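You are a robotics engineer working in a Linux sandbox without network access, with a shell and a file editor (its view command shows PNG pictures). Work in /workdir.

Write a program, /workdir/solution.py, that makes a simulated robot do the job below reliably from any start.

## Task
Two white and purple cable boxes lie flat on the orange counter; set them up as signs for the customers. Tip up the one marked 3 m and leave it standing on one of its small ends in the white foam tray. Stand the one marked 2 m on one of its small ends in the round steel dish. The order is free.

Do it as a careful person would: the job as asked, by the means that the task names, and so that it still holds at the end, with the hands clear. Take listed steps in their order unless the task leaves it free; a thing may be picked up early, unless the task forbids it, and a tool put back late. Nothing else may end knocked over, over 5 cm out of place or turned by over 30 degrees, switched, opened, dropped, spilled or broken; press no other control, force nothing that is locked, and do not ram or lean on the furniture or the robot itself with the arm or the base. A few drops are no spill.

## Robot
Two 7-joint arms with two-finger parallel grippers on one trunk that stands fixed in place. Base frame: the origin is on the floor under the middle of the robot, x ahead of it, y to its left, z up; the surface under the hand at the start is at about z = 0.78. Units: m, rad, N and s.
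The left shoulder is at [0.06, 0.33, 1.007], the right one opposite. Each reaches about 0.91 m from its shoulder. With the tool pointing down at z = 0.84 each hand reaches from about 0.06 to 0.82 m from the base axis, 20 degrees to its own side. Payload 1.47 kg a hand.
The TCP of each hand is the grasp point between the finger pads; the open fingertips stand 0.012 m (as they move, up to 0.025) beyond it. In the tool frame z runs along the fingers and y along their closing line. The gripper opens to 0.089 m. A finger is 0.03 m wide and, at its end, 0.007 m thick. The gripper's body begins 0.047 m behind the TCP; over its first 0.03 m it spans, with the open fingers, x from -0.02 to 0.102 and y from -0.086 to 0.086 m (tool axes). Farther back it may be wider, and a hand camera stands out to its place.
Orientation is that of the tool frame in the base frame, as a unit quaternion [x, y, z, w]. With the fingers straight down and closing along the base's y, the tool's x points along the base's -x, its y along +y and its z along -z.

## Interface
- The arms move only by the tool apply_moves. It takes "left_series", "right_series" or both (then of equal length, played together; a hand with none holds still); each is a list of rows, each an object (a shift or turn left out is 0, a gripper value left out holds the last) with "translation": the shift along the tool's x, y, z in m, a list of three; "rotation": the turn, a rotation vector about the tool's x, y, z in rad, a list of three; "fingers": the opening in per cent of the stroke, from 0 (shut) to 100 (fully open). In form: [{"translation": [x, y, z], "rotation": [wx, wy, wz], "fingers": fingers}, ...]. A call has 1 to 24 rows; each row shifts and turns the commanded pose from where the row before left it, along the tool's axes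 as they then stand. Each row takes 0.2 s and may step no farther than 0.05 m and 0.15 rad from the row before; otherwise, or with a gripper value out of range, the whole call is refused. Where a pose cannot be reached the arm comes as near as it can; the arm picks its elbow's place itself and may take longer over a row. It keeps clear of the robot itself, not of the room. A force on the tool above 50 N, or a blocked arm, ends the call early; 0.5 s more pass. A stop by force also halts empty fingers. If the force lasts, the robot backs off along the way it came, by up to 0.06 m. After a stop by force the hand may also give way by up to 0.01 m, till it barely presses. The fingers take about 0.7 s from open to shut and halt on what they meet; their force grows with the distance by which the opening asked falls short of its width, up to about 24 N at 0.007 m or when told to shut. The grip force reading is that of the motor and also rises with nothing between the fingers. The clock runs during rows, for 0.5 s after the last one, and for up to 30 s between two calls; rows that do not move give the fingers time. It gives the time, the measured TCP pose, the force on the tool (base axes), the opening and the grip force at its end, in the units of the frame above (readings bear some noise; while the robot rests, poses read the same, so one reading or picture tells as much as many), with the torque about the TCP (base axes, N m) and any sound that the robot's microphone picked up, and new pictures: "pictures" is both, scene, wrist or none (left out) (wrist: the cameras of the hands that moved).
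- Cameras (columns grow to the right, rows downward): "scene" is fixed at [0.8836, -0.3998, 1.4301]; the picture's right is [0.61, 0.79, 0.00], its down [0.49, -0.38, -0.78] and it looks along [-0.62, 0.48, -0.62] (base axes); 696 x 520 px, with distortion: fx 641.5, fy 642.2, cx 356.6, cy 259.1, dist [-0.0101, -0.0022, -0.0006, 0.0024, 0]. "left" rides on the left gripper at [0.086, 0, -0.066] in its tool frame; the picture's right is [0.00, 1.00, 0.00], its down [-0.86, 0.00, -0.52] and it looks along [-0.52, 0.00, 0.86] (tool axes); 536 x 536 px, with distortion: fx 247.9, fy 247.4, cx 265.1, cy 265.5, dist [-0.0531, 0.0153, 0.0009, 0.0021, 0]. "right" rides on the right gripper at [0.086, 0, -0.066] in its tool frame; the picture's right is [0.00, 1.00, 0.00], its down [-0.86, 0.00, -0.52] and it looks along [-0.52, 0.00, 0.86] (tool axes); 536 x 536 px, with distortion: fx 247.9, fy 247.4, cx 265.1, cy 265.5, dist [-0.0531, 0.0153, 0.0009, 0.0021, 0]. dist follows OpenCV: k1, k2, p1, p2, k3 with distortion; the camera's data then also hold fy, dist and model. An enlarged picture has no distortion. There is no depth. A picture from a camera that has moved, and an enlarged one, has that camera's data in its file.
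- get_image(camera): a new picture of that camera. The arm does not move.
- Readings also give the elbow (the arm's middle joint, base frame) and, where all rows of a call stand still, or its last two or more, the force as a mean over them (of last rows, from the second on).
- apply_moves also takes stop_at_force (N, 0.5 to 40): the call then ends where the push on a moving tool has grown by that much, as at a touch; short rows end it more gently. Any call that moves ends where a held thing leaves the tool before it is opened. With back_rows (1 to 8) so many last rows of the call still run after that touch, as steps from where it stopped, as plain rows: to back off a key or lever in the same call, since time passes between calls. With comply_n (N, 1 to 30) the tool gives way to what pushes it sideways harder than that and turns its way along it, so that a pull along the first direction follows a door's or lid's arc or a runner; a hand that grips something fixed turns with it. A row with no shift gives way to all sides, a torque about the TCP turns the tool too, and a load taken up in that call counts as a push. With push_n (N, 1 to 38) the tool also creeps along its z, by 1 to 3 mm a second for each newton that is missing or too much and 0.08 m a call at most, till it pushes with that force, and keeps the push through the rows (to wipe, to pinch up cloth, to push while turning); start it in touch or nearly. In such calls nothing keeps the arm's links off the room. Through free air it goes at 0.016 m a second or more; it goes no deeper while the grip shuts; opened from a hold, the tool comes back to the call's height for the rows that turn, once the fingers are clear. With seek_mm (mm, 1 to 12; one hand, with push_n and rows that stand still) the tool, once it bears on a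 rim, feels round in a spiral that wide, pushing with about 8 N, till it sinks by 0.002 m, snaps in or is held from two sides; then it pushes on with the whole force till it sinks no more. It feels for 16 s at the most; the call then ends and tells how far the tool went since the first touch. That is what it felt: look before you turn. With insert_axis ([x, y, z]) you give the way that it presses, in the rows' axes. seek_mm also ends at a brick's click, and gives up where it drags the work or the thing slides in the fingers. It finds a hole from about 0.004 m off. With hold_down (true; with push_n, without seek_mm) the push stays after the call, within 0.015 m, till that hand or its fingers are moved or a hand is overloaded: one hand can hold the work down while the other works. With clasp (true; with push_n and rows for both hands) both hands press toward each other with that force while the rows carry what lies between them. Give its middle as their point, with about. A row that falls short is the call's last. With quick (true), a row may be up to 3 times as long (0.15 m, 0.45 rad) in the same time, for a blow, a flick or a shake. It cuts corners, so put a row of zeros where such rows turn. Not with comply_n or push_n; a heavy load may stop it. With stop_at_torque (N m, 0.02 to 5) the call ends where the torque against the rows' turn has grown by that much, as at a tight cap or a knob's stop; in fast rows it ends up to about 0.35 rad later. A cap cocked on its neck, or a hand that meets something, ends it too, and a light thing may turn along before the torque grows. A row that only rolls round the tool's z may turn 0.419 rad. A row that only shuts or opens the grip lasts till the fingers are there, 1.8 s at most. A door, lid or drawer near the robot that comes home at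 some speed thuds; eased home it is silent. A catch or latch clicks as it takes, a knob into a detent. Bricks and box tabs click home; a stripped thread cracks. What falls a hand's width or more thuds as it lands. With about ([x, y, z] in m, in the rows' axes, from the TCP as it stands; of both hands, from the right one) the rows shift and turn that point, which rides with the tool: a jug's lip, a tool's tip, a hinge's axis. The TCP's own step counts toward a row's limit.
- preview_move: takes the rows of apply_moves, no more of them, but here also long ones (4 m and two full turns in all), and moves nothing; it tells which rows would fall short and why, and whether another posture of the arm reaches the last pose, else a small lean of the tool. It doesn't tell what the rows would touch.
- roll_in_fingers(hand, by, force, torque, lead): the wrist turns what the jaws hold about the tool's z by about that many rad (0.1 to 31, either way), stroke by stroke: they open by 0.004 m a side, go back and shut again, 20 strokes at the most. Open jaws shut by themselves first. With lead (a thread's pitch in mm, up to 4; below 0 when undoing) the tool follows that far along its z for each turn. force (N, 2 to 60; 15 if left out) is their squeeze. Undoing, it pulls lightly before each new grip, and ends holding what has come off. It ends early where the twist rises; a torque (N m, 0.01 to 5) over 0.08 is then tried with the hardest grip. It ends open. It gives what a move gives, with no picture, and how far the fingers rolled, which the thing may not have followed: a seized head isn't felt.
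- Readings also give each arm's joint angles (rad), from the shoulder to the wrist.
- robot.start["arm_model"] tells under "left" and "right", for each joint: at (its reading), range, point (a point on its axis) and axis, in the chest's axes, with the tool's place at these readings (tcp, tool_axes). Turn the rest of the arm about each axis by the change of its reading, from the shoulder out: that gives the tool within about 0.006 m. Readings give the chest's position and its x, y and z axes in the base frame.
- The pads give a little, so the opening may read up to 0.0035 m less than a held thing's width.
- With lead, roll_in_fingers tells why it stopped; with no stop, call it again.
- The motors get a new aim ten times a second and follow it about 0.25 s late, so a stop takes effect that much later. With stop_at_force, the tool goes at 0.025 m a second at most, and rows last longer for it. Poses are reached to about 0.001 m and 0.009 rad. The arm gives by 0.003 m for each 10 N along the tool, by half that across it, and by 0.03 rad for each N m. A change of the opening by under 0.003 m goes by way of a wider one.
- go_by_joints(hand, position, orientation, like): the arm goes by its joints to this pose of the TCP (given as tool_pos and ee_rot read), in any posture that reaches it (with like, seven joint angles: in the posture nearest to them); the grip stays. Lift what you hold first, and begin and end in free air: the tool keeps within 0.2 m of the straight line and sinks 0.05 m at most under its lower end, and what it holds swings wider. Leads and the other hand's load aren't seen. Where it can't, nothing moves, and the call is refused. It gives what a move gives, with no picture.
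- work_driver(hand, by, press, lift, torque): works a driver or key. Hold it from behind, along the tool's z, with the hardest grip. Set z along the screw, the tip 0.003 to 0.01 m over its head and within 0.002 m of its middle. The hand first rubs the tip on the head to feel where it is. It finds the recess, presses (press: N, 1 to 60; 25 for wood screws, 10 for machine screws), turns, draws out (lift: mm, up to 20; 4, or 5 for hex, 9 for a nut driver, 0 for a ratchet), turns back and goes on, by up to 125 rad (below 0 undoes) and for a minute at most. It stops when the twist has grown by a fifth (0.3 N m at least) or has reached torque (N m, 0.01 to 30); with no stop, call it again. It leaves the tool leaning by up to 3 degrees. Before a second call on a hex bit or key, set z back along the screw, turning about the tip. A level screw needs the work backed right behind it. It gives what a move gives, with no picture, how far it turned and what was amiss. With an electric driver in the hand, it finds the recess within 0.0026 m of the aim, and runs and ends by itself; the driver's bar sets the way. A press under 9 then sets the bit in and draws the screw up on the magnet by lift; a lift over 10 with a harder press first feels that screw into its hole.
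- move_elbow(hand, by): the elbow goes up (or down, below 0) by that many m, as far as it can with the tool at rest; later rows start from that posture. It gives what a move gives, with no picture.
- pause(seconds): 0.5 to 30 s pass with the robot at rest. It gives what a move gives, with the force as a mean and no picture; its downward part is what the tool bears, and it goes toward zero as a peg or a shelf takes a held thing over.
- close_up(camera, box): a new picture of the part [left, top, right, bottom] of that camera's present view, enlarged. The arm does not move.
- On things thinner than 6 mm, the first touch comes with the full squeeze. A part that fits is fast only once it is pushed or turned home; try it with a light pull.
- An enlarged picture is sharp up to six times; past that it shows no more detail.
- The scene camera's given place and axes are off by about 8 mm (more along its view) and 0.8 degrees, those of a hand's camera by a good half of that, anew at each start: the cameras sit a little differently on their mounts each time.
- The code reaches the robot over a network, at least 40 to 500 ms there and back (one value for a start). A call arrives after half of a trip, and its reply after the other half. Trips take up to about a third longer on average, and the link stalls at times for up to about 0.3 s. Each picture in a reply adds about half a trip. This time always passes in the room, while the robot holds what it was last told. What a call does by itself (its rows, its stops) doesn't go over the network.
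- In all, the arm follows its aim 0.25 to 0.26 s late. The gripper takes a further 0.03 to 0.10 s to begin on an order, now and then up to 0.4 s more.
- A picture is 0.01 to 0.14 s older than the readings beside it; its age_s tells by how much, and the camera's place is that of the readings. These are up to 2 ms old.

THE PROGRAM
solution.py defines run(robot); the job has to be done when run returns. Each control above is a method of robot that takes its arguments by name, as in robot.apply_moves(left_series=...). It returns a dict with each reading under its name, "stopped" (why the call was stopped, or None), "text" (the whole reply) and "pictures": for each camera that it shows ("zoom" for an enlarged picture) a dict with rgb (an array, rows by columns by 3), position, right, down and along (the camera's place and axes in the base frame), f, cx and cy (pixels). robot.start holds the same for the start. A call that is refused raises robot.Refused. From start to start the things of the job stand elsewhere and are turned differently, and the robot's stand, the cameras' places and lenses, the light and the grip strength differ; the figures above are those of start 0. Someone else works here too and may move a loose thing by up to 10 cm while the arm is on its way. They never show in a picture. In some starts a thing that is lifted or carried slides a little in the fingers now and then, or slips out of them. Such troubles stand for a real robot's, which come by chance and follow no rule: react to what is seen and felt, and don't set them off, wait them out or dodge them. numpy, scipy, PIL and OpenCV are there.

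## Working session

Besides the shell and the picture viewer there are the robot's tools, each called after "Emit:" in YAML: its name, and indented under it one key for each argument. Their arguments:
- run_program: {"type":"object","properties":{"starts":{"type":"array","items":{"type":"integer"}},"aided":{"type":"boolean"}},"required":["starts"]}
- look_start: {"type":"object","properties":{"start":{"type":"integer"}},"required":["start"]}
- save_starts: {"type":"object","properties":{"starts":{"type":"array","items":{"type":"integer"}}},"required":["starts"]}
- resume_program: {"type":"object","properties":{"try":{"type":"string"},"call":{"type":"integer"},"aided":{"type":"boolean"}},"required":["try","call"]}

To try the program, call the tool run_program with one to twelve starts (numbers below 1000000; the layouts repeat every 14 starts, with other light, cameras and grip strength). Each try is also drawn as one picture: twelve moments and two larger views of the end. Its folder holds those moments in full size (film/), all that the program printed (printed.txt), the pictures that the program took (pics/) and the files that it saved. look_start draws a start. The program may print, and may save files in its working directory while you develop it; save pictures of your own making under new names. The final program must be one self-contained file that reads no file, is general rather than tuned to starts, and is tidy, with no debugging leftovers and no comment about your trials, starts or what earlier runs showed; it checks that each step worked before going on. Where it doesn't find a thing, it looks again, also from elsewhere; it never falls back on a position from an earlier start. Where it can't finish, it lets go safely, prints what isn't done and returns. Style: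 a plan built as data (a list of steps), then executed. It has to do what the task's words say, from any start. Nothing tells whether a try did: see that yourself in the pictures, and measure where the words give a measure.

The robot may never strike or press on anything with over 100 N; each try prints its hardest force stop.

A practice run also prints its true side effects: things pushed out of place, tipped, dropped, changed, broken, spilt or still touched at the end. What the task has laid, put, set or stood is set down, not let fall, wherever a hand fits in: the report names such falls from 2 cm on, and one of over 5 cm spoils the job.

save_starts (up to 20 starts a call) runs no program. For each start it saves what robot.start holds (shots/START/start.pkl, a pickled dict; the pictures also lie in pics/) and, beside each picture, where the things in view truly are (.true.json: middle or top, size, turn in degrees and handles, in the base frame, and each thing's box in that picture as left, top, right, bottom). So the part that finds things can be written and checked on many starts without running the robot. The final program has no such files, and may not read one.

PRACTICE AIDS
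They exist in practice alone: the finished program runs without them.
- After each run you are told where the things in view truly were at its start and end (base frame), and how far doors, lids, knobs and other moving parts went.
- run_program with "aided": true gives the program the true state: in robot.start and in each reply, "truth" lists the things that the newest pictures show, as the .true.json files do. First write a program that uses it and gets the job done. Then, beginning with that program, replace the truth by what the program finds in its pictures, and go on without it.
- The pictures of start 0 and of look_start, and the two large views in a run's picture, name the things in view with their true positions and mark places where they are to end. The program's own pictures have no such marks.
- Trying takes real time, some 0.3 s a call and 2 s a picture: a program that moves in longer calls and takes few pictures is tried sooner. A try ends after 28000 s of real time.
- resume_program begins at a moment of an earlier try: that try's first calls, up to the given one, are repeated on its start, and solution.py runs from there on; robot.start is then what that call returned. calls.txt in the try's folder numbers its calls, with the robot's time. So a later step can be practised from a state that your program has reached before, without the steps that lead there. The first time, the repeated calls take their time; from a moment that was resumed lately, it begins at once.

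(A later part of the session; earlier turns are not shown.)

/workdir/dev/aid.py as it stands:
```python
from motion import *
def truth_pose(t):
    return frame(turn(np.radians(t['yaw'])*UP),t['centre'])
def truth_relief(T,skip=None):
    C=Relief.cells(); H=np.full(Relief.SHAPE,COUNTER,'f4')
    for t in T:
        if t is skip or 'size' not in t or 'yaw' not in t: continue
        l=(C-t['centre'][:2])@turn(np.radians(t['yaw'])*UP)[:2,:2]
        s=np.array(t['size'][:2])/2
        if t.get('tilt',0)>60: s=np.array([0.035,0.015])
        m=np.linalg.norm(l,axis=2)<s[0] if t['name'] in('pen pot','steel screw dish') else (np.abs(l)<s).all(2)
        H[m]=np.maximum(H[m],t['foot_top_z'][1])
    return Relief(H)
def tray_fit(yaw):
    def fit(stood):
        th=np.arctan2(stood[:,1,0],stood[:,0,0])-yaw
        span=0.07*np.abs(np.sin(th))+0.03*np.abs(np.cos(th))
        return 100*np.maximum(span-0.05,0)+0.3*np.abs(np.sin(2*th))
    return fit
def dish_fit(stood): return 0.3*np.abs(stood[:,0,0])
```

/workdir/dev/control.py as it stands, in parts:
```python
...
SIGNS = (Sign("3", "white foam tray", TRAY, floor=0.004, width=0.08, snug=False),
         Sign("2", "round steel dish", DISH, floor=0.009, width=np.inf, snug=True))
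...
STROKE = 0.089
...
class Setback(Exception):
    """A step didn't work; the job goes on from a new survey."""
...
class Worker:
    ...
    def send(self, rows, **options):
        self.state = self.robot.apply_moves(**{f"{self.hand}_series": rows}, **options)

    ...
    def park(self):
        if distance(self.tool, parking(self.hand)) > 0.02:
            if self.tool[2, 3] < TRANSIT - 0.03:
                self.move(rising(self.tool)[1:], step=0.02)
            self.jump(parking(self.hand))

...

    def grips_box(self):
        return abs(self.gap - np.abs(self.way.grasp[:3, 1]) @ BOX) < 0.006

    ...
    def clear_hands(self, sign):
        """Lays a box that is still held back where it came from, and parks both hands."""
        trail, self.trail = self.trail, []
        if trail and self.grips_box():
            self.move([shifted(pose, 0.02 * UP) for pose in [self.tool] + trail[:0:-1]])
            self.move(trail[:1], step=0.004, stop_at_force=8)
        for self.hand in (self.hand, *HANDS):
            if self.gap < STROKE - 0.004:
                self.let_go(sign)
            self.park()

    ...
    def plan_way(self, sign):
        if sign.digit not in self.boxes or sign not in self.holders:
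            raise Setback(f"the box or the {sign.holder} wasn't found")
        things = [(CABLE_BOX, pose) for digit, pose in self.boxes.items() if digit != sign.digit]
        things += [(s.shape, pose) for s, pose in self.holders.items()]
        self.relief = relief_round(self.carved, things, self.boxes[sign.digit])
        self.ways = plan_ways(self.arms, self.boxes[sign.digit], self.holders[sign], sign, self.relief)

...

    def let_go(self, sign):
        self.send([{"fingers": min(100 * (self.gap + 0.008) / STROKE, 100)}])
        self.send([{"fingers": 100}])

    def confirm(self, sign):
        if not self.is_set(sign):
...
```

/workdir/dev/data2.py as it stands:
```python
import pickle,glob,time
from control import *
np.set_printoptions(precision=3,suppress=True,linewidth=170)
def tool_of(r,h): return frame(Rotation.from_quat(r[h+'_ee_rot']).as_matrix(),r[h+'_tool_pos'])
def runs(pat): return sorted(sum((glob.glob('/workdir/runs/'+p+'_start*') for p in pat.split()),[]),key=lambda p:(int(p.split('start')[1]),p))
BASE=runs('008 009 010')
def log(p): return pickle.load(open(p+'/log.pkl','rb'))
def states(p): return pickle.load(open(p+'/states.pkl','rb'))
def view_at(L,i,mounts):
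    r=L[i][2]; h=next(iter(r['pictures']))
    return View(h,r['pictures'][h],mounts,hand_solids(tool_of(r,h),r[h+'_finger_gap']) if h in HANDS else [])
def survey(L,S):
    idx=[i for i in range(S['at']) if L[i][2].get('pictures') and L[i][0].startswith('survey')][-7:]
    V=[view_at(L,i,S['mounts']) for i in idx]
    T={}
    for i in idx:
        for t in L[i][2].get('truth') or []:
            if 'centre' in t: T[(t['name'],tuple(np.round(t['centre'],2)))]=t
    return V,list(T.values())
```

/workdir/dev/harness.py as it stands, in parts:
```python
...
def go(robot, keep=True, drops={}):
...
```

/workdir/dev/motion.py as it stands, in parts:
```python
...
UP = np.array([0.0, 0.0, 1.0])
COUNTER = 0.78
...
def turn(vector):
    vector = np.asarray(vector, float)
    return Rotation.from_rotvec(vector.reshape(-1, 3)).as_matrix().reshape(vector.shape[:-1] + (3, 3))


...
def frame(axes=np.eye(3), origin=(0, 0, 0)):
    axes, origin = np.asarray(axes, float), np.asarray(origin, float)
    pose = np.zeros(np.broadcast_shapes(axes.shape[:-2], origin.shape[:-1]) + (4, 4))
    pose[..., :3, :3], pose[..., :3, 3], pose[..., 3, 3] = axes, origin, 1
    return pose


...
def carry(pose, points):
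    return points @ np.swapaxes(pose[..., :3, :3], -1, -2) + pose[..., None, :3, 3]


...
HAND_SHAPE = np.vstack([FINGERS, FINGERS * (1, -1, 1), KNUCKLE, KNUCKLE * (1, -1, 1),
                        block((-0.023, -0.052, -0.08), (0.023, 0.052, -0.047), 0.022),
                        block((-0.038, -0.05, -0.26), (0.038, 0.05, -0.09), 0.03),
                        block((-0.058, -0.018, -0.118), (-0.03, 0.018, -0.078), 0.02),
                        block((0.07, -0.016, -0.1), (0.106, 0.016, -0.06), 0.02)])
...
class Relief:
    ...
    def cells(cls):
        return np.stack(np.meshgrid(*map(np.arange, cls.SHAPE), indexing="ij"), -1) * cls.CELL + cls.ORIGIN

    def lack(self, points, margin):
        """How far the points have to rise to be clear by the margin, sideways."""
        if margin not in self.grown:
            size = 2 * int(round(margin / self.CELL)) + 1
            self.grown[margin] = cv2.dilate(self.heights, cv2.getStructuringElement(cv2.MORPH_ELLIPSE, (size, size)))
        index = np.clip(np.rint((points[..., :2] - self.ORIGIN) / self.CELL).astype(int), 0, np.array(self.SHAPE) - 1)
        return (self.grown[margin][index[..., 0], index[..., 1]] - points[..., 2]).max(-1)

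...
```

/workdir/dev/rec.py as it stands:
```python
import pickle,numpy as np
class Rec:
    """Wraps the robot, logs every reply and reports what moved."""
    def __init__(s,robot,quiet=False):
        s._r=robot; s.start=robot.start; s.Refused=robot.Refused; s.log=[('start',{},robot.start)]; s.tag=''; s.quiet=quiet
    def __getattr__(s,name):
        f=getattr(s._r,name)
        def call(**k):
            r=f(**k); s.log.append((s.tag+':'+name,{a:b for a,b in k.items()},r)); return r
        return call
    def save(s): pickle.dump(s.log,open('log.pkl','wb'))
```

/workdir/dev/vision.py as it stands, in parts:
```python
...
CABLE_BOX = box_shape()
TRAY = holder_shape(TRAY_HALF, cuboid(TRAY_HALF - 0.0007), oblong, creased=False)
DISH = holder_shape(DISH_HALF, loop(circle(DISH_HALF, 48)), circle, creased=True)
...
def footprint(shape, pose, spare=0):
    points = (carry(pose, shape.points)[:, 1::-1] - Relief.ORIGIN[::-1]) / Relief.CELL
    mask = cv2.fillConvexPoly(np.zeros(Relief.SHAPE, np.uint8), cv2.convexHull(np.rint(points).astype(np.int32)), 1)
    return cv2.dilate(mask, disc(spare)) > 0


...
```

Emit:
run_program:
  starts: [20,21,22,23]
  aided: false

```text
start 20: the program ran to its end; ended at 319 s after 117 calls; force stops 0; side effects: none; picture: runs/014_start20/film.png
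truly, at the start (base frame, m): boxed cable middle [0.378, -0.204, 0.795], turned 91.0 degrees; foam screen tray middle [0.61, 0.1, 0.787], turned 84.0 degrees; boxed cable middle [0.457, -0.055, 0.795], turned 89.0 degrees; steel screw dish middle [0.4, 0.147, 0.792], turned 163.0 degrees; pen pot middle [0.6, 0.28, 0.829], turned 90.0 degrees; opening pick middle [0.698, 0.21, 0.78], turned 110.0 degrees; opening pick middle [0.707, 0.169, 0.78], turned -120.0 degrees; alcohol bottle cap middle [0.79, 0.214, 0.898], turned -110.0 degrees; phone middle [0.615, -0.115, 0.784], turned 162.0 degrees; alcohol bottle middle [0.79, 0.214, 0.841], turned -110.0 degrees; red rubber band middle [0.777, 0.074, 0.781]; boxed screen guard middle [0.582, -0.395, 0.795], turned -173.0 degrees
truly, at the end (base frame, m): boxed cable middle [0.606, 0.101, 0.854], turned -96.0 degrees; foam screen tray middle [0.61, 0.1, 0.787], turned 84.0 degrees; boxed cable middle [0.4, 0.148, 0.86], turned 130.0 degrees; steel screw dish middle [0.4, 0.147, 0.792], turned 163.0 degrees; new phone screen middle [0.39, 0.55, 0.781], turned 90.0 degrees
truly, parts that move: UV lamp start button slides from 0 (shut) to 2 (open) mm: -0 at the start, -0 to -0 on the way, -0 at the end; glue remover rod turns from 0 (shut) to 360 (open) degrees: 0 at the start, 0 to 0 on the way, 0 at the end; tweezers spring leg turns from 0 (shut) to 3 (open) degrees: -0 at the start, -0 to -0 on the way, -0 at the end
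take_hold (3 m): the box is no longer where it was
Both boxes stand in their places.

start 21: the program ran to its end; ended at 300 s after 115 calls; force stops 0; side effects: none; picture: runs/014_start21/film.png
truly, at the start (base frame, m): boxed cable middle [0.393, -0.278, 0.795], turned -124.0 degrees; foam screen tray middle [0.61, 0.05, 0.787], turned 84.0 degrees; boxed cable middle [0.479, -0.089, 0.795], turned -156.0 degrees; steel screw dish middle [0.363, 0.173, 0.792], turned 53.0 degrees; phone middle [0.615, -0.165, 0.784], turned 162.0 degrees; pen pot middle [0.6, 0.23, 0.829], turned 90.0 degrees; boxed screen guard middle [0.582, -0.445, 0.795], turned -173.0 degrees; phone middle [0.575, -0.45, 0.784], turned 176.0 degrees; stretched pink rubber band middle [0.69, -0.38, 0.787]; pink rubber band middle [0.727, -0.287, 0.781]; orange rubber band middle [0.737, -0.245, 0.781]; green rubber band middle [0.734, -0.276, 0.784]; yellow rubber band middle [0.73, -0.303, 0.784]; stretched green rubber band middle [0.722, -0.346, 0.787]; steel tweezers middle [0.753, -0.157, 0.781], turned 61.0 degrees; rubber-banded phone middle [0.706, -0.386, 0.787], turned -21.0 degrees
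truly, at the end (base frame, m): boxed cable middle [0.61, 0.05, 0.854], turned -95.0 degrees; foam screen tray middle [0.61, 0.051, 0.787], turned 84.0 degrees; boxed cable middle [0.362, 0.175, 0.86], turned 60.0 degrees; steel screw dish middle [0.362, 0.175, 0.792], turned 54.0 degrees; new phone screen middle [0.39, 0.5, 0.781], turned 90.0 degrees
truly, parts that move: tweezers spring leg turns from 0 (shut) to 3 (open) degrees: -0 at the start, -0 to -0 on the way, -0 at the end; UV lamp start button slides from 0 (shut) to 2 (open) mm: -0 at the start, -0 to -0 on the way, -0 at the end; contact cleaner spray button slides from 0 (shut) to 2 (open) mm: -0 at the start, -0 to -0 on the way, -0 at the end; glue remover rod turns from 0 (shut) to 360 (open) degrees: 0 at the start, 0 to 0 on the way, 0 at the end
take_hold (3 m): the box is no longer where it was
Both boxes stand in their places.

start 22: the program ran to its end; ended at 228 s after 91 calls; force stops 0; side effects: none; picture: runs/014_start22/film.png
truly, at the start (base frame, m): boxed cable middle [0.471, -0.376, 0.795], turned -55.0 degrees; foam screen tray middle [0.66, 0.05, 0.787], turned 84.0 degrees; boxed cable middle [0.442, 0.033, 0.795], turned -68.0 degrees; steel screw dish middle [0.367, 0.169, 0.792], turned 153.0 degrees; pen pot middle [0.65, 0.23, 0.829], turned 90.0 degrees; phone middle [0.665, -0.165, 0.784], turned 162.0 degrees
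truly, at the end (base frame, m): boxed cable middle [0.66, 0.051, 0.854], turned -96.0 degrees; foam screen tray middle [0.661, 0.05, 0.787], turned 84.0 degrees; boxed cable middle [0.367, 0.168, 0.859], turned -29.0 degrees; steel screw dish middle [0.367, 0.169, 0.792], turned 153.0 degrees
truly, parts that move: UV lamp start button slides from 0 (shut) to 2 (open) mm: -0 at the start, -0 to -0 on the way, -0 at the end; tweezers spring leg turns from 0 (shut) to 3 (open) degrees: -0 at the start, -0 to -0 on the way, -0 at the end; glue remover rod turns from 0 (shut) to 360 (open) degrees: 0 at the start, 0 to 0 on the way, 0 at the end; glue remover power button slides from 0 (shut) to 2 (open) mm: -0 at the start, -0 to -0 on the way, -0 at the end
Both boxes stand in their places.

start 23: the program ran to its end; ended at 215 s after 91 calls; force stops 0; side effects: none; picture: runs/014_start23/film.png
truly, at the start (base frame, m): boxed cable middle [0.423, 0.031, 0.795], turned -148.0 degrees; foam screen tray middle [0.66, 0.15, 0.787], turned 84.0 degrees; boxed cable middle [0.498, -0.177, 0.795], turned 31.0 degrees; steel screw dish middle [0.358, 0.338, 0.792], turned 80.0 degrees; phone middle [0.665, -0.065, 0.784], turned 162.0 degrees; boxed screen guard middle [0.632, -0.345, 0.795], turned -173.0 degrees; orange rubber band middle [0.787, -0.145, 0.781]; steel tweezers middle [0.803, -0.056, 0.781], turned 61.0 degrees; phone middle [0.625, -0.35, 0.784], turned 176.0 degrees; pink rubber band middle [0.777, -0.187, 0.781]; green rubber band middle [0.784, -0.176, 0.784]; tweezers spring leg middle [0.805, -0.053, 0.785], turned to -0.0 degrees (shut 0.0, open 3.0); yellow rubber band middle [0.78, -0.203, 0.784]; stretched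 pink rubber band middle [0.74, -0.28, 0.787]; orange rubber band middle [0.799, -0.172, 0.782]; stretched green rubber band middle [0.772, -0.246, 0.787]
truly, at the end (base frame, m): boxed cable middle [0.662, 0.148, 0.854], turned -96.0 degrees; foam screen tray middle [0.66, 0.15, 0.787], turned 84.0 degrees; boxed cable middle [0.358, 0.34, 0.861], turned 15.0 degrees; steel screw dish middle [0.358, 0.339, 0.792], turned 80.0 degrees; new phone screen middle [0.44, 0.6, 0.781], turned 90.0 degrees
truly, parts that move: tweezers spring leg turns from 0 (shut) to 3 (open) degrees: -0 at the start, -0 to -0 on the way, -0 at the end; glue remover rod turns from 0 (shut) to 360 (open) degrees: 0 at the start, 0 to 0 on the way, 0 at the end; glue remover power button slides from 0 (shut) to 2 (open) mm: -0 at the start, -0 to -0 on the way, -0 at the end
Both boxes stand in their places.
```

View /workdir/runs/014_start20/film.png

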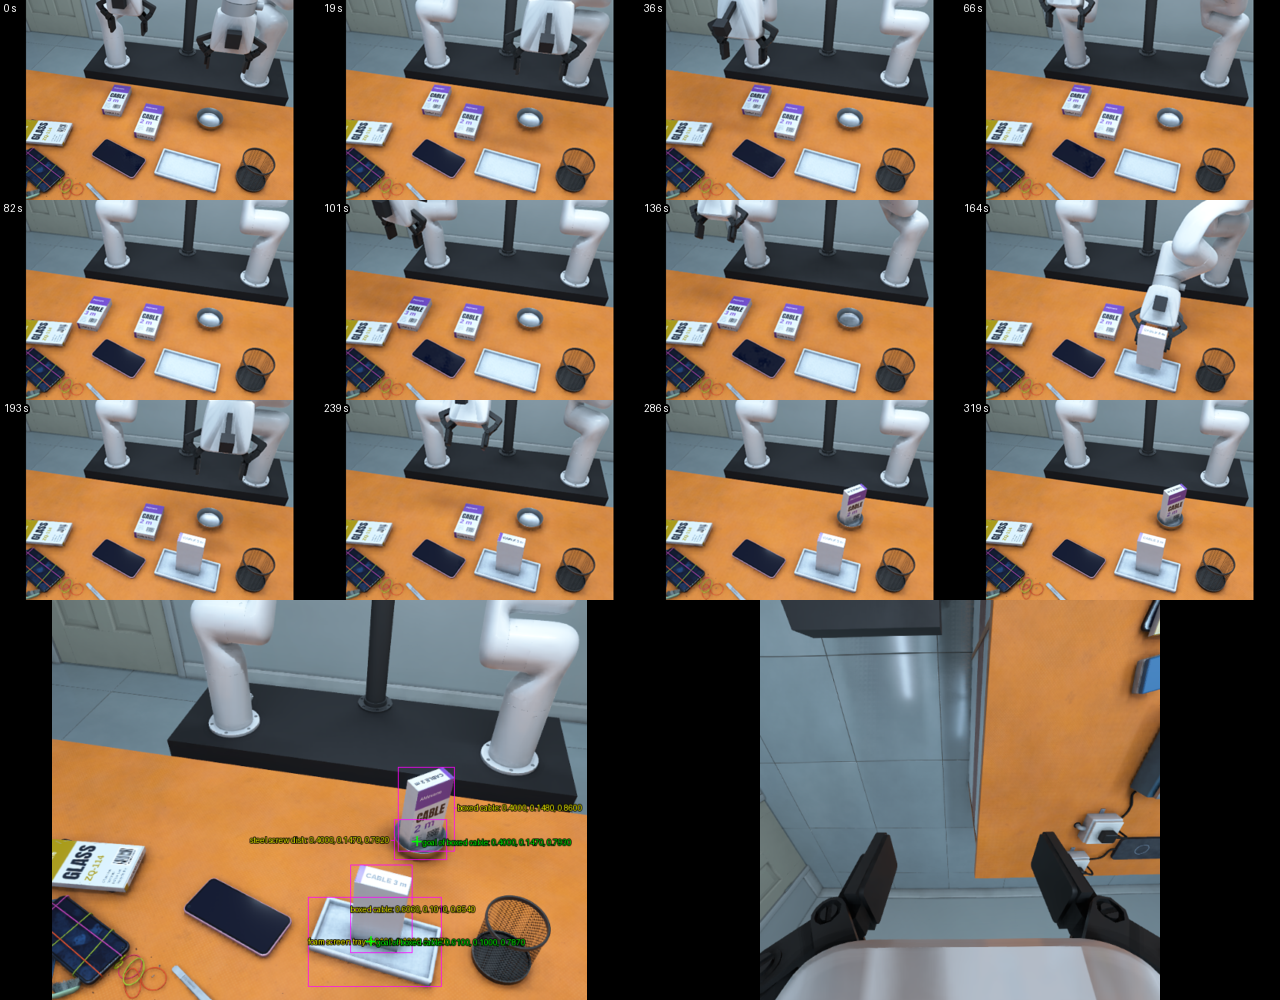

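```bash
cd /workdir && cp solution.py dev/fallback_014.py && ls runs/014_start20 runs/014_start20/film && head -30 runs/014_start20/calls.txt | cut -c1-200
```

```text
runs/014_start20:
calls.txt
film
film.png
pics
printed.txt
solution.py

runs/014_start20/film:
00_0s.png
01_19s.png
02_36s.png
03_66s.png
04_82s.png
05_101s.png
06_136s.png
07_164s.png
08_193s.png
09_239s.png
10_286s.png
11_319s.png
1 2.1 s apply_moves
2 4.8 s go_by_joints
3 7.0 s go_by_joints
4 9.7 s go_by_joints
5 11.5 s apply_moves
6 13.5 s go_by_joints
7 14.6 s apply_moves
8 18.5 s go_by_joints
9 19.5 s apply_moves
10 23.9 s go_by_joints
11 26.5 s go_by_joints
12 28.4 s apply_moves
13 30.4 s go_by_joints
14 31.5 s apply_moves
15 35.6 s go_by_joints
16 36.6 s apply_moves
17 41.0 s go_by_joints
18 41.3 s get_image
19 66.3 s go_by_joints
20 66.7 s preview_move
21 68.7 s apply_moves
22 69.8 s apply_moves
23 71.4 s apply_moves
24 72.4 s apply_moves
25 76.5 s apply_moves
26 81.9 s go_by_joints
27 84.6 s go_by_joints
28 86.4 s apply_moves
29 88.4 s go_by_joints
30 89.4 s apply_moves
```

```bash
cd /workdir && cat > solution.py <<'EOF'
import sys; sys.path.insert(0,'/workdir/dev')
import harness
def run(robot):
    harness.go(robot, drops={'3':1,'2':1,'modes':['hover','over','upright','rim']})
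EOF
df -h /workdir | tail -1; du -sh runs
```

```text
/dev/vda        252G  5.3G   76G   7% /
3.9G	runs
```

Emit:
run_program:
  starts: [1,12,18,4]
  aided: true

```text
start 1: the program ran to its end; ended at 412 s after 168 calls; force stops 0; side effects: none; picture: runs/015_start1/film.png
truly, at the start (base frame, m): boxed cable middle [0.532, -0.089, 0.795], turned -20.0 degrees; foam screen tray middle [0.66, 0.15, 0.787], turned 84.0 degrees; boxed cable middle [0.373, -0.161, 0.795], turned 65.0 degrees; steel screw dish middle [0.462, 0.382, 0.792], turned 175.0 degrees; pen pot middle [0.65, 0.33, 0.829], turned 90.0 degrees; opening pick middle [0.748, 0.26, 0.78], turned 110.0 degrees; new phone screen middle [0.44, 0.6, 0.781], turned 90.0 degrees; opening pick middle [0.757, 0.219, 0.78], turned -120.0 degrees; alcohol bottle cap middle [0.84, 0.264, 0.898], turned -110.0 degrees; phone middle [0.665, -0.065, 0.784], turned 162.0 degrees; alcohol bottle middle [0.84, 0.264, 0.841], turned -110.0 degrees; UV lamp start button middle [0.742, 0.595, 0.888], slid to -0.0 (shut 0.0, open 0.002)
truly, at the end (base frame, m): boxed cable middle [0.661, 0.15, 0.854], turned 84.0 degrees; foam screen tray middle [0.66, 0.15, 0.787], turned 84.0 degrees; boxed cable middle [0.461, 0.381, 0.861], turned -20.0 degrees; steel screw dish middle [0.462, 0.383, 0.792], turned 175.0 degrees; new phone screen middle [0.44, 0.6, 0.781], turned 90.0 degrees
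truly, parts that move: UV lamp start button slides from 0 (shut) to 2 (open) mm: -0 at the start, -0 to -0 on the way, -0 at the end; tweezers spring leg turns from 0 (shut) to 3 (open) degrees: -0 at the start, -0 to -0 on the way, -0 at the end; glue remover rod turns from 0 (shut) to 360 (open) degrees: 0 at the start, 0 to 0 on the way, 0 at the end; glue remover power button slides from 0 (shut) to 2 (open) mm: -0 at the start, -0 to -0 on the way, -0 at the end
## dropped over 3 [([0.548, -0.045, 0.849], 118, -94.0), ([0.373, -0.161, 0.795], 0, 65.0)]
!! tip_up 3 Setback('injected drop')
## dropped upright 2 [([0.661, 0.15, 0.854], 90, 84.0), ([0.398, -0.008, 0.85], 90, 25.0)]
!! tip_up 2 Setback('injected drop')
Both boxes stand in their places.

start 12: the program ran to its end; ended at 406 s after 167 calls; force stops 0; side effects: none; picture: runs/015_start12/film.png
truly, at the start (base frame, m): boxed cable middle [0.377, -0.176, 0.795], turned 65.0 degrees; foam screen tray middle [0.667, 0.129, 0.787], turned 87.0 degrees; boxed cable middle [0.4, 0.0, 0.795], turned 90.0 degrees; steel screw dish middle [0.418, 0.115, 0.792], turned -172.0 degrees; pen pot middle [0.65, 0.28, 0.829], turned 90.0 degrees; opening pick middle [0.748, 0.21, 0.78], turned 110.0 degrees; opening pick middle [0.757, 0.169, 0.78], turned -120.0 degrees; phone middle [0.665, -0.115, 0.784], turned 162.0 degrees; alcohol bottle cap middle [0.84, 0.214, 0.898], turned -110.0 degrees
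truly, at the end (base frame, m): boxed cable middle [0.666, 0.128, 0.854], turned -78.0 degrees; foam screen tray middle [0.669, 0.129, 0.787], turned 87.0 degrees; boxed cable middle [0.417, 0.114, 0.859], turned 163.0 degrees; steel screw dish middle [0.418, 0.114, 0.792], turned -172.0 degrees
truly, parts that move: tweezers spring leg turns from 0 (shut) to 3 (open) degrees: -0 at the start, -0 to -0 on the way, -0 at the end; glue remover rod turns from 0 (shut) to 360 (open) degrees: 0 at the start, 0 to 0 on the way, 0 at the end; contact cleaner spray button slides from 0 (shut) to 2 (open) mm: -0 at the start, -0 to -0 on the way, -0 at the end
## dropped hover 3 [([0.67, 0.126, 0.854], 90, -84.0), ([0.4, 0.0, 0.795], 0, 90.0)]
!! tip_up 3 Setback('injected drop')
## dropped over 2 [([0.666, 0.128, 0.854], 90, -78.0), ([0.405, 0.027, 0.85], 115, 135.0)]
!! tip_up 2 Setback('injected drop')
Both boxes stand in their places.

start 18: the program ran to its end; ended at 955 s after 290 calls; force stops 0; side effects: none; picture: runs/015_start18/film.png
truly, at the start (base frame, m): boxed cable middle [0.426, -0.237, 0.795], turned -155.0 degrees; foam screen tray middle [0.66, 0.15, 0.787], turned 84.0 degrees; boxed cable middle [0.44, -0.003, 0.795], turned -88.0 degrees; steel screw dish middle [0.411, 0.342, 0.792], turned 169.0 degrees; phone middle [0.665, -0.065, 0.784], turned 162.0 degrees
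truly, at the end (base frame, m): boxed cable middle [0.66, 0.149, 0.854], turned -96.0 degrees; foam screen tray middle [0.66, 0.15, 0.787], turned 84.0 degrees; steel screw dish middle [0.411, 0.342, 0.792], turned 169.0 degrees; new phone screen middle [0.44, 0.6, 0.781], turned 90.0 degrees
truly, parts that move: tweezers spring leg turns from 0 (shut) to 3 (open) degrees: -0 at the start, -0 to -0 on the way, -0 at the end; glue remover rod turns from 0 (shut) to 360 (open) degrees: 0 at the start, 0 to 0 on the way, 0 at the end; glue remover power button slides from 0 (shut) to 2 (open) mm: -0 at the start, -0 to -0 on the way, -0 at the end; UV lamp start button slides from 0 (shut) to 2 (open) mm: -0 at the start, -0 to -0 on the way, -0 at the end
## dropped upright 3 [([0.472, -0.16, 0.85], 90, -96.0), ([0.44, -0.003, 0.795], 0, -88.0)]
!! tip_up 3 Setback('injected drop')
## dropped rim 2 [([0.66, 0.149, 0.854], 90, -96.0), ([0.43, 0.33, 0.873], 88, 4.0)]
!! tip_up 2 Setback('injected drop')
!! plan_way 2 Setback("the box or the round steel dish wasn't found")
!! plan_way 2 Setback("the box or the round steel dish wasn't found")
!! plan_way 2 Setback("the box or the round steel dish wasn't found")
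!! plan_way 2 Setback("the box or the round steel dish wasn't found")
!! plan_way 2 Setback("the box or the round steel dish wasn't found")
!! plan_way 2 Setback("the box or the round steel dish wasn't found")
!! plan_way 2 Setback("the box or the round steel dish wasn't found")
!! plan_way 2 Setback("the box or the round steel dish wasn't found")
!! plan_way 2 Setback("the box or the round steel dish wasn't found")
!! plan_way 2 Setback("the box or the round steel dish wasn't found")
!! plan_way 2 Setback("the box or the round steel dish wasn't found")
!! plan_way 2 Setback("the box or the round steel dish wasn't found")
Not done: the 2 m box doesn't stand in the round steel dish.

start 4: the program ran to its end; ended at 413 s after 164 calls; force stops 0; side effects: none; picture: runs/015_start4/film.png
truly, at the start (base frame, m): boxed cable middle [0.426, -0.237, 0.795], turned -155.0 degrees; foam screen tray middle [0.66, 0.15, 0.787], turned 84.0 degrees; boxed cable middle [0.44, -0.003, 0.795], turned -88.0 degrees; steel screw dish middle [0.411, 0.342, 0.792], turned 169.0 degrees; phone middle [0.665, -0.065, 0.784], turned 162.0 degrees; boxed screen guard middle [0.632, -0.345, 0.795], turned -173.0 degrees
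truly, at the end (base frame, m): boxed cable middle [0.661, 0.151, 0.854], turned -96.0 degrees; foam screen tray middle [0.66, 0.151, 0.787], turned 84.0 degrees; boxed cable middle [0.409, 0.34, 0.86], turned 137.0 degrees; steel screw dish middle [0.409, 0.342, 0.792], turned 169.0 degrees; new phone screen middle [0.44, 0.6, 0.781], turned 90.0 degrees
truly, parts that move: tweezers spring leg turns from 0 (shut) to 3 (open) degrees: -0 at the start, -0 to -0 on the way, -0 at the end; glue remover rod turns from 0 (shut) to 360 (open) degrees: 0 at the start, 0 to 0 on the way, 0 at the end; glue remover power button slides from 0 (shut) to 2 (open) mm: -0 at the start, -0 to -0 on the way, -0 at the end
## dropped hover 3 [([0.657, 0.149, 0.854], 90, -97.0), ([0.44, -0.003, 0.795], 0, -88.0)]
!! tip_up 3 Setback('injected drop')
## dropped over 2 [([0.661, 0.151, 0.854], 90, -96.0), ([0.439, 0.063, 0.849], 118, 19.0)]
!! tip_up 2 Setback('injected drop')
Both boxes stand in their places.
```

View /workdir/runs/015_start18/film.png

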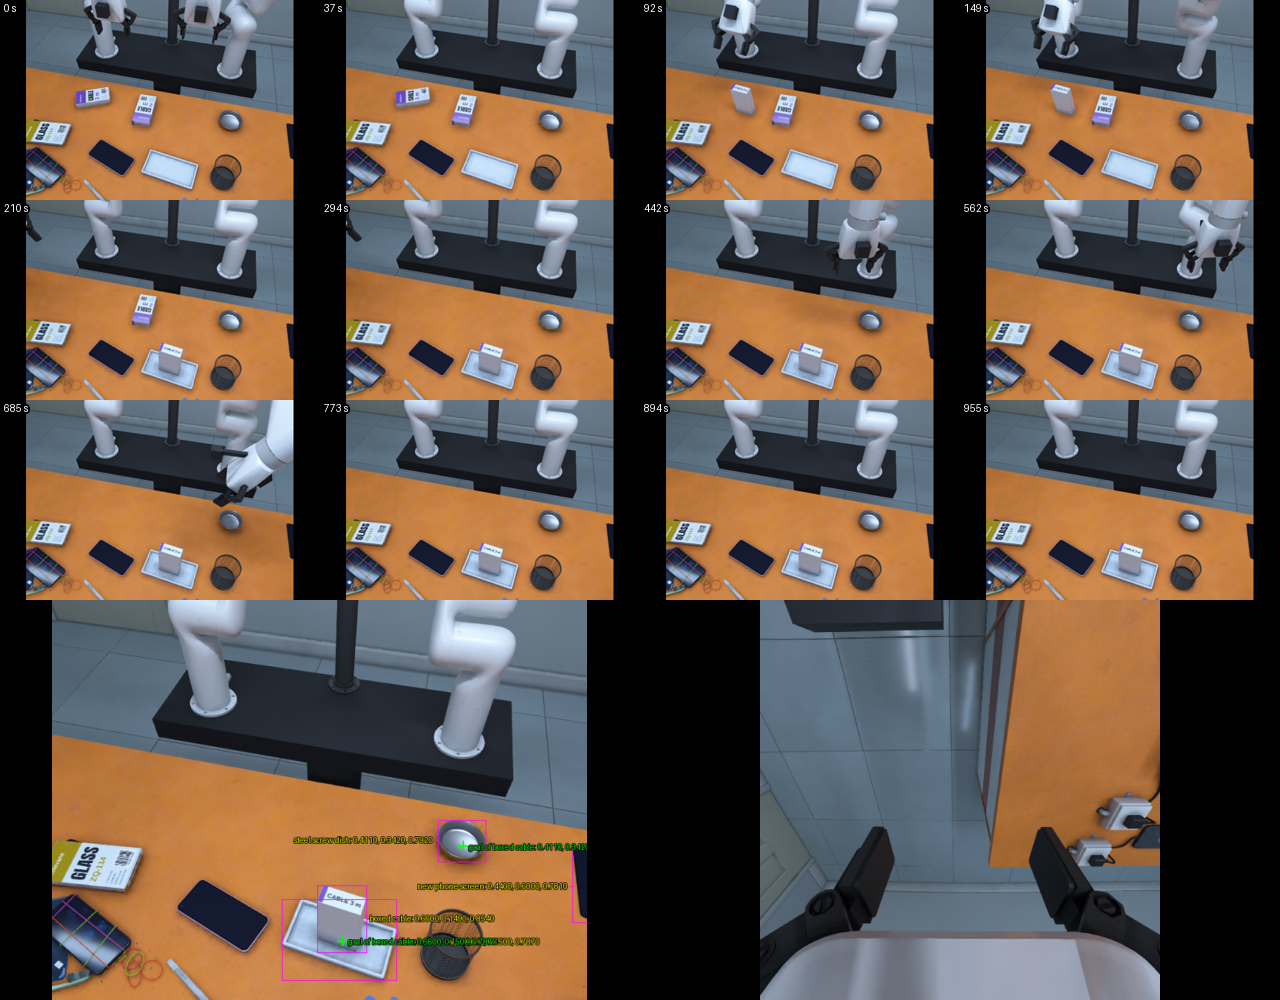

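```bash
cd /workdir && grep -v "fit call" runs/015_start18/out.txt | sed -n 25,75p | cut -c1-170
```

```text
-- reach_over 3 calls 55-56 t=148.7 cpu=0.0
   way left cost 2.82 end 1.0 tcp [0.0, 0.003, 0.01] lean 42 of 1036 rank [0]
-- take_hold 3 calls 57-63 t=159.5 cpu=0.7
-- tip_up 3 calls 64-69 t=172.5 cpu=2.3
-- set_down 3 calls 70-71 t=178.2 cpu=1.0
-- let_go 3 calls 72-73 t=181.4 cpu=0.0
-- clear_hands 3 calls 74-75 t=188.2 cpu=0.0
-- survey 3 calls 76-90 t=220.0 cpu=11.9
   box 2 [0.4405, -0.0023, 0.7944] -88.1 0.2
   box 3 [0.661, 0.1491, 0.8537] -95.9 90.1
   holder white foam tray [0.6614, 0.1501, 0.7892] -96.3 0.2
   holder round steel dish [0.4122, 0.3432, 0.7897] -136.0 0.2
   TRUE [0.66, 0.149, 0.854] -96.0 90 [0.784, 0.924]
   TRUE [0.44, -0.003, 0.795] -88.0 0 [0.78, 0.81]
-- confirm 3 calls 91-90 t=220.0 cpu=0.0
-- plan_way 2 calls 91-90 t=220.0 cpu=4.1
-- reach_over 2 calls 91-92 t=238.2 cpu=0.0
   way left cost 2.12 end 1.0 tcp [0.0, 0.003, 0.01] lean 26 of 1279 rank [0]
-- take_hold 2 calls 93-99 t=249.3 cpu=0.7
## dropped rim 2 [([0.66, 0.149, 0.854], 90, -96.0), ([0.43, 0.33, 0.873], 88, 4.0)]
!! tip_up 2 Setback('injected drop')
-- tip_up 2 calls 100-108 t=266.9 cpu=2.3
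-- clear_hands None calls 109-110 t=273.1 cpu=0.0
-- survey None calls 111-125 t=303.3 cpu=20.4
   box 3 [0.6611, 0.1492, 0.8538] -95.6 90.1
   holder white foam tray [0.6615, 0.1498, 0.7885] -96.2 0.1
   holder round steel dish [0.4122, 0.3431, 0.7897] -168.0 0.1
   TRUE [0.66, 0.149, 0.854] -96.0 90 [0.784, 0.924]
   TRUE [0.144, 0.182, 0.061] -14.0 0 [0.046, 0.076]
!! plan_way 2 Setback("the box or the round steel dish wasn't found")
-- plan_way 2 calls 126-125 t=303.3 cpu=0.0
-- clear_hands None calls 126-125 t=303.3 cpu=0.0
-- survey None calls 126-140 t=354.5 cpu=35.5
   box 3 [0.6613, 0.1492, 0.8538] -96.5 90.1
   holder white foam tray [0.6611, 0.1504, 0.7904] -96.3 0.3
   holder round steel dish [0.4129, 0.3426, 0.7901] -168.0 0.3
   TRUE [0.66, 0.149, 0.854] -96.0 90 [0.784, 0.924]
   TRUE [0.144, 0.182, 0.061] -14.0 0 [0.046, 0.076]
!! plan_way 2 Setback("the box or the round steel dish wasn't found")
-- plan_way 2 calls 141-140 t=354.5 cpu=0.0
-- clear_hands None calls 141-140 t=354.5 cpu=0.0
-- survey None calls 141-155 t=415.9 cpu=23.5
   box 3 [0.6609, 0.1492, 0.8535] -95.9 90.2
   holder white foam tray [0.6616, 0.1496, 0.7872] -95.5 0.1
   holder round steel dish [0.4119, 0.3428, 0.7895] 24.0 0.1
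   TRUE [0.66, 0.149, 0.854] -96.0 90 [0.784, 0.924]
   TRUE [0.144, 0.182, 0.061] -14.0 0 [0.046, 0.076]
!! plan_way 2 Setback("the box or the round steel dish wasn't found")
-- plan_way 2 calls 156-155 t=415.9 cpu=0.0
-- clear_hands None calls 156-155 t=415.9 cpu=0.0
-- survey None calls 156-170 t=469.6 cpu=29.6
```

```bash
cd /workdir && cp dev/fallback_014.py solution.py && cat dev/t16.py && cd dev && python3 - <<'EOF'
from data2 import *
for p in BASE:
    S=states(p)[0]
    f=lambda q:(round(q[0,3],2).item(),round(q[1,3],2).item(),int(np.degrees(np.arctan2(q[1,0],q[0,0]))))
    print(p[-11:],'3',f(S['boxes']['3']),'tray',f(S['holders']['3'])[:2],'2',f(S['boxes']['2']),'dish',f(S['holders']['2'])[:2])
EOF
```

```text
from data2 import *
from aid import truth_relief
for p in BASE:
    L=log(p); SS=states(p); W=Worker(type('R',(),{'start':L[0][2]}))
    out=p[-7:]
    for sign,S in ((SIGNS[0],SS[0]),(SIGNS[1],SS[-2])):
        V,T=survey(L,S)
        W.boxes=S['boxes']; W.holders={s:S['holders'][s.digit] for s in SIGNS}; W.carved=carve(V)
        t=time.time(); W.plan_way(sign); w=W.ways[0]
        true=truth_relief(T,min([x for x in T if x['name']=='boxed cable'],key=lambda x:np.linalg.norm(np.array(x['centre'])-W.boxes[sign.digit][:3,3])))
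        lk=lambda P,m: -true.lack(carry(P,HAND_SHAPE),m).max()*1000
        out+=f" | {w.hand[0]} c={w.cost:.1f} e={w.end[1]:+.0f} a={abs(w.grasp[1,3])*1000:.0f} l={np.degrees(np.arcsin(abs(w.grasp[1,2]))):.0f} n={len(W.ways)} {time.time()-t:.0f}s clr grasp {lk(w.down[-1],0.004):.0f} set {lk(w.up[0],0.004):.0f}/{lk(w.up[0],0.02):.0f} top {w.over[:,2,3].max():.2f}"
    print(out,flush=True)
/008_start0 3 (0.39, -0.19, 55) tray (0.61, 0.1) 2 (0.41, -0.0, 81) dish (0.44, 0.19)
/009_start1 3 (0.53, -0.09, -19) tray (0.66, 0.15) 2 (0.37, -0.16, 64) dish (0.46, 0.38)
/009_start2 3 (0.44, -0.24, 110) tray (0.68, 0.13) 2 (0.47, -0.04, 162) dish (0.45, 0.27)
/009_start3 3 (0.52, -0.16, 144) tray (0.66, 0.1) 2 (0.44, 0.06, 91) dish (0.39, 0.19)
/009_start4 3 (0.43, -0.24, -154) tray (0.66, 0.15) 2 (0.44, -0.0, -87) dish (0.41, 0.34)
/009_start5 3 (0.35, -0.16, 137) tray (0.65, 0.08) 2 (0.49, -0.13, 0) dish (0.36, 0.19)
/009_start6 3 (0.38, -0.2, 91) tray (0.61, 0.1) 2 (0.46, -0.05, 88) dish (0.4, 0.15)
/010_start7 3 (0.39, -0.28, -123) tray (0.61, 0.05) 2 (0.48, -0.09, -156) dish (0.36, 0.17)
/010_start8 3 (0.47, -0.38, -54) tray (0.66, 0.05) 2 (0.44, 0.03, -67) dish (0.37, 0.17)
/010_start9 3 (0.42, 0.03, -147) tray (0.66, 0.15) 2 (0.5, -0.18, 30) dish (0.36, 0.34)
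010_start10 3 (0.51, -0.16, 129) tray (0.7, 0.1) 2 (0.47, 0.02, -123) dish (0.39, 0.27)
010_start11 3 (0.4, -0.28, -8) tray (0.61, 0.1) 2 (0.41, -0.02, 41) dish (0.38, 0.3)
010_start12 3 (0.38, -0.18, 64) tray (0.67, 0.13) 2 (0.4, 0.0, 90) dish (0.42, 0.11)
010_start13 3 (0.4, -0.26, 44) tray (0.63, 0.07) 2 (0.4, 0.08, 12) dish (0.45, 0.23)
```

```bash
cd /workdir/dev && cat > t21.py <<'EOF'
"""Planner coverage on made-up layouts."""
import sys
from data2 import *
seed=int(sys.argv[1]); N=int(sys.argv[2]); rng=np.random.default_rng(seed)
L=log(BASE[0]); W=Worker(type('R',(),{'start':L[0][2]})); del L
flat=lambda x,y,a,z: frame(turn(a*UP),(x,y,z))
def apart(a,sa,b,sb): return not (footprint(sa,a,2)&footprint(sb,b,2)).any()
for k in range(N):
    dx,dy=rng.choice([0,0.05]),rng.choice([-0.05,0,0.05])
    tray=flat(0.61+dx+rng.uniform(0,0.03),0.1+dy+rng.uniform(-0.02,0.02),np.radians(84+rng.uniform(-8,8)),0.787)
    pot=np.array([0.6+dx,0.28+dy]); phone=flat(0.615+dx,-0.115+dy,np.radians(72),0.784)
    while True:
        dish=flat(rng.uniform(0.35,0.48),rng.uniform(0.08,0.42),0,0.792)
        b3=flat(rng.uniform(0.34,0.56),rng.uniform(-0.46,0.12),rng.uniform(0,6.28),0.795)
        b2=flat(rng.uniform(0.34,0.56),rng.uniform(-0.32,0.14),rng.uniform(0,6.28),0.795)
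        T=[(dish,DISH),(b3,CABLE_BOX),(b2,CABLE_BOX),(tray,TRAY),(phone,CABLE_BOX)]
        if all(apart(*a,*b) for a,b in itertools.combinations(T,2) if not (a[0] is tray and b[0] is phone)): break
    H=np.full(Relief.SHAPE,COUNTER,np.float32); C=Relief.cells()
    H[np.linalg.norm(C-pot,axis=2)<0.045]=0.885; H[footprint(CABLE_BOX,phone,2)]=0.796
    H[np.linalg.norm(C-pot-(0.19,-0.066),axis=2)<0.03]=0.92
    W.carved=H; W.holders={SIGNS[0]:tray,SIGNS[1]:dish}; out=''
    up=frame(tray[:3,:3]@turn([np.pi/2,0,0]),np.r_[tray[:2,3],0.854])
    for sign,boxes in ((SIGNS[0],{'3':b3,'2':b2}),(SIGNS[1],{'3':up,'2':b2})):
        W.boxes=boxes; W.plan_way(sign); b=boxes[sign.digit]; h=W.holders[sign]
        out+=f" | {sign.digit} box {b[0,3]:.2f} {b[1,3]:+.2f} {np.degrees(np.arctan2(b[1,0],b[0,0])):+4.0f} to {h[0,3]:.2f} {h[1,3]:.2f} "
        if not W.ways: out+='NONE'; continue
        w=W.ways[0]; out+=f"{w.hand[0]} c={w.cost:.1f} e={w.end[1]:+.0f} n={len(W.ways)} lack {1000*W.relief.lack(carry(w.down[-1],HAND_SHAPE),0.004):.0f}/{1000*W.relief.lack(carry(w.up[0],HAND_SHAPE),0.004):.0f}"
    print(k,out,flush=True)
EOF
export OMP_NUM_THREADS=1 OPENBLAS_NUM_THREADS=1; (python3 t21.py 1 60 > /tmp/mc1.txt 2>&1 &) ; timeout 560 python3 t21.py 2 60 > /tmp/mc2.txt 2>&1; sleep 15; cat /tmp/mc1.txt /tmp/mc2.txt | wc -l; cat /tmp/mc1.txt /tmp/mc2.txt | tr '|' '\n' | grep -E "NONE|c=([6-9]|[1-9][0-9])\.|lack [0-9]|/[0-9]"
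```

```text
112
 3 box 0.36 -0.34 +102 to 0.62 0.15 r c=7.2 e=-1 n=130 lack -5/-23 
 3 box 0.35 -0.36 +100 to 0.67 0.14 r c=7.7 e=-1 n=111 lack -5/-38 
 3 box 0.35 -0.43  +76 to 0.63 0.12 r c=6.8 e=-1 n=190 lack -5/-23 
 3 box 0.34 -0.36 +112 to 0.63 0.07 r c=7.9 e=-1 n=210 lack -5/-38 
 3 box 0.54 -0.43  -65 to 0.67 0.14 r c=7.0 e=-1 n=302 lack -5/-38 
 3 box 0.48 -0.37  +92 to 0.63 0.07 r c=6.0 e=+1 n=226 lack -5/-70 
 3 box 0.35 -0.29 +116 to 0.67 0.14 r c=7.6 e=-1 n=106 lack -5/-38 
```

```bash
cd /workdir; pgrep -af t21 ; cat /tmp/mc1.txt /tmp/mc2.txt | wc -l; grep -c NONE /tmp/mc1.txt /tmp/mc2.txt; grep -c Traceback /tmp/mc1.txt /tmp/mc2.txt; cat /tmp/mc1.txt /tmp/mc2.txt | tr '|' '\n' | grep -o "n=[0-9]*" | cut -c3- | sort -n | head -8 | tr '\n' ' '; cmp solution.py dev/fallback_014.py && echo same; ls runs | tail -9
```

```text
113
/tmp/mc1.txt:0
/tmp/mc2.txt:0
/tmp/mc1.txt:0
/tmp/mc2.txt:0
66 87 99 105 106 111 117 120 same
013_start9
014_start20
014_start21
014_start22
014_start23
015_start1
015_start12
015_start18
015_start4
```

```bash
cd /workdir && python3 - <<'EOF'
p='dev/control.py'; s=open(p).read()
def rep(a,b):
    global s
    assert s.count(a)==1,(s.count(a),a)
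    s=s.replace(a,b)
rep('''    def grips_box(self):
''','''    def open_fingers(self):
        """Eases the grip first, so that what was held settles between the pads."""
        self.send([{"fingers": min(100 * (self.gap + 0.008) / STROKE, 100)}])
        self.send([{"fingers": 100}])

    def grips_box(self):
''')
rep('''                self.let_go(sign)
            self.park()''','''                self.open_fingers()
            self.park()''')
rep('''    def let_go(self, sign):
        self.send([{"fingers": min(100 * (self.gap + 0.008) / STROKE, 100)}])
        self.send([{"fingers": 100}])
''','''    def let_go(self, sign):
        self.open_fingers()
        if self.grips_box():
            raise Setback("the fingers didn't open")
''')
open(p,'w').write(s)
EOF
python3 dev/build.py dev/final.py && python3 - <<'EOF'
import ast,collections,re
src=open('/workdir/dev/final.py').read(); t=ast.parse(src)
words=collections.Counter(re.findall(r'[A-Za-z_]\w*',src))
names=set()
for n in ast.walk(t):
    if isinstance(n,(ast.FunctionDef,ast.ClassDef)): names.add(n.name)
    if isinstance(n,ast.Name) and isinstance(n.ctx,ast.Store): names.add(n.id)
    if isinstance(n,ast.Attribute) and isinstance(n.ctx,ast.Store): names.add(n.attr)
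    if isinstance(n,ast.arg): names.add(n.arg)
print('used once:',[n for n in names if words[n]<2])
for f in ast.walk(t):
    if isinstance(f,ast.FunctionDef):
        st={n.id for n in ast.walk(f) if isinstance(n,ast.Name) and isinstance(n.ctx,ast.Store)}|{a.arg for a in f.args.args}
        ld={n.id for n in ast.walk(f) if isinstance(n,ast.Name) and isinstance(n.ctx,ast.Load)}
        if st-ld-{'_','self'}: print(f.name,st-ld)
print([i+1 for i,l in enumerate(src.splitlines()) if len(l)>120])
EOF
ls shots | head -30 | tr '\n' ' '
```

```text
987 lines; longest 124
used once: ['run']
clear_hands {'sign'}
survey {'sign'}
reach_over {'sign'}
let_go {'sign'}
[398, 559, 746, 932]
0 1 10 11 12 13 14 15 16 17 18 19 2 3 4 5 6 7 8 9 
```

Emit:
save_starts:
  starts: [1000,1001,1002,1003,1004,1005,1006,1007,1008,1009,1010,1011,1012,1013,1014,1015,1016,1017,1018,1019]

```text
shots/1000: start.pkl, pics/000_scene.true.json, pics/000_right.true.json, pics/000_left.true.json
shots/1001: start.pkl, pics/000_scene.true.json, pics/000_right.true.json, pics/000_left.true.json
shots/1002: start.pkl, pics/000_scene.true.json, pics/000_right.true.json, pics/000_left.true.json
shots/1003: start.pkl, pics/000_scene.true.json, pics/000_right.true.json, pics/000_left.true.json
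shots/1004: start.pkl, pics/000_scene.true.json, pics/000_right.true.json, pics/000_left.true.json
shots/1005: start.pkl, pics/000_scene.true.json, pics/000_right.true.json, pics/000_left.true.json
shots/1006: start.pkl, pics/000_scene.true.json, pics/000_right.true.json, pics/000_left.true.json
shots/1007: start.pkl, pics/000_scene.true.json, pics/000_right.true.json, pics/000_left.true.json
shots/1008: start.pkl, pics/000_scene.true.json, pics/000_right.true.json, pics/000_left.true.json
shots/1009: start.pkl, pics/000_scene.true.json, pics/000_right.true.json, pics/000_left.true.json
shots/1010: start.pkl, pics/000_scene.true.json, pics/000_right.true.json, pics/000_left.true.json
shots/1011: start.pkl, pics/000_scene.true.json, pics/000_right.true.json, pics/000_left.true.json
shots/1012: start.pkl, pics/000_scene.true.json, pics/000_right.true.json, pics/000_left.true.json
shots/1013: start.pkl, pics/000_scene.true.json, pics/000_right.true.json, pics/000_left.true.json
shots/1014: start.pkl, pics/000_scene.true.json, pics/000_right.true.json, pics/000_left.true.json
shots/1015: start.pkl, pics/000_scene.true.json, pics/000_right.true.json, pics/000_left.true.json
shots/1016: start.pkl, pics/000_scene.true.json, pics/000_right.true.json, pics/000_left.true.json
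shots/1017: start.pkl, pics/000_scene.true.json, pics/000_right.true.json, pics/000_left.true.json
shots/1018: start.pkl, pics/000_scene.true.json, pics/000_right.true.json, pics/000_left.true.json
shots/1019: start.pkl, pics/000_scene.true.json, pics/000_right.true.json, pics/000_left.true.json
```

Emit:
save_starts:
  starts: [1020,1021,1022,1023,1024,1025,1026,1027,1028,1029,1030,1031,1032,1033,1034,1035,1036,1037,1038,1039]

```text
shots/1020: start.pkl, pics/000_scene.true.json, pics/000_right.true.json, pics/000_left.true.json
shots/1021: start.pkl, pics/000_scene.true.json, pics/000_right.true.json, pics/000_left.true.json
shots/1022: start.pkl, pics/000_scene.true.json, pics/000_right.true.json, pics/000_left.true.json
shots/1023: start.pkl, pics/000_scene.true.json, pics/000_right.true.json, pics/000_left.true.json
shots/1024: start.pkl, pics/000_scene.true.json, pics/000_right.true.json, pics/000_left.true.json
shots/1025: start.pkl, pics/000_scene.true.json, pics/000_right.true.json, pics/000_left.true.json
shots/1026: start.pkl, pics/000_scene.true.json, pics/000_right.true.json, pics/000_left.true.json
shots/1027: start.pkl, pics/000_scene.true.json, pics/000_right.true.json, pics/000_left.true.json
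shots/1028: start.pkl, pics/000_scene.true.json, pics/000_right.true.json, pics/000_left.true.json
shots/1029: start.pkl, pics/000_scene.true.json, pics/000_right.true.json, pics/000_left.true.json
shots/1030: start.pkl, pics/000_scene.true.json, pics/000_right.true.json, pics/000_left.true.json
shots/1031: start.pkl, pics/000_scene.true.json, pics/000_right.true.json, pics/000_left.true.json
shots/1032: start.pkl, pics/000_scene.true.json, pics/000_right.true.json, pics/000_left.true.json
shots/1033: start.pkl, pics/000_scene.true.json, pics/000_right.true.json, pics/000_left.true.json
shots/1034: start.pkl, pics/000_scene.true.json, pics/000_right.true.json, pics/000_left.true.json
shots/1035: start.pkl, pics/000_scene.true.json, pics/000_right.true.json, pics/000_left.true.json
shots/1036: start.pkl, pics/000_scene.true.json, pics/000_right.true.json, pics/000_left.true.json
shots/1037: start.pkl, pics/000_scene.true.json, pics/000_right.true.json, pics/000_left.true.json
shots/1038: start.pkl, pics/000_scene.true.json, pics/000_right.true.json, pics/000_left.true.json
shots/1039: start.pkl, pics/000_scene.true.json, pics/000_right.true.json, pics/000_left.true.json
```

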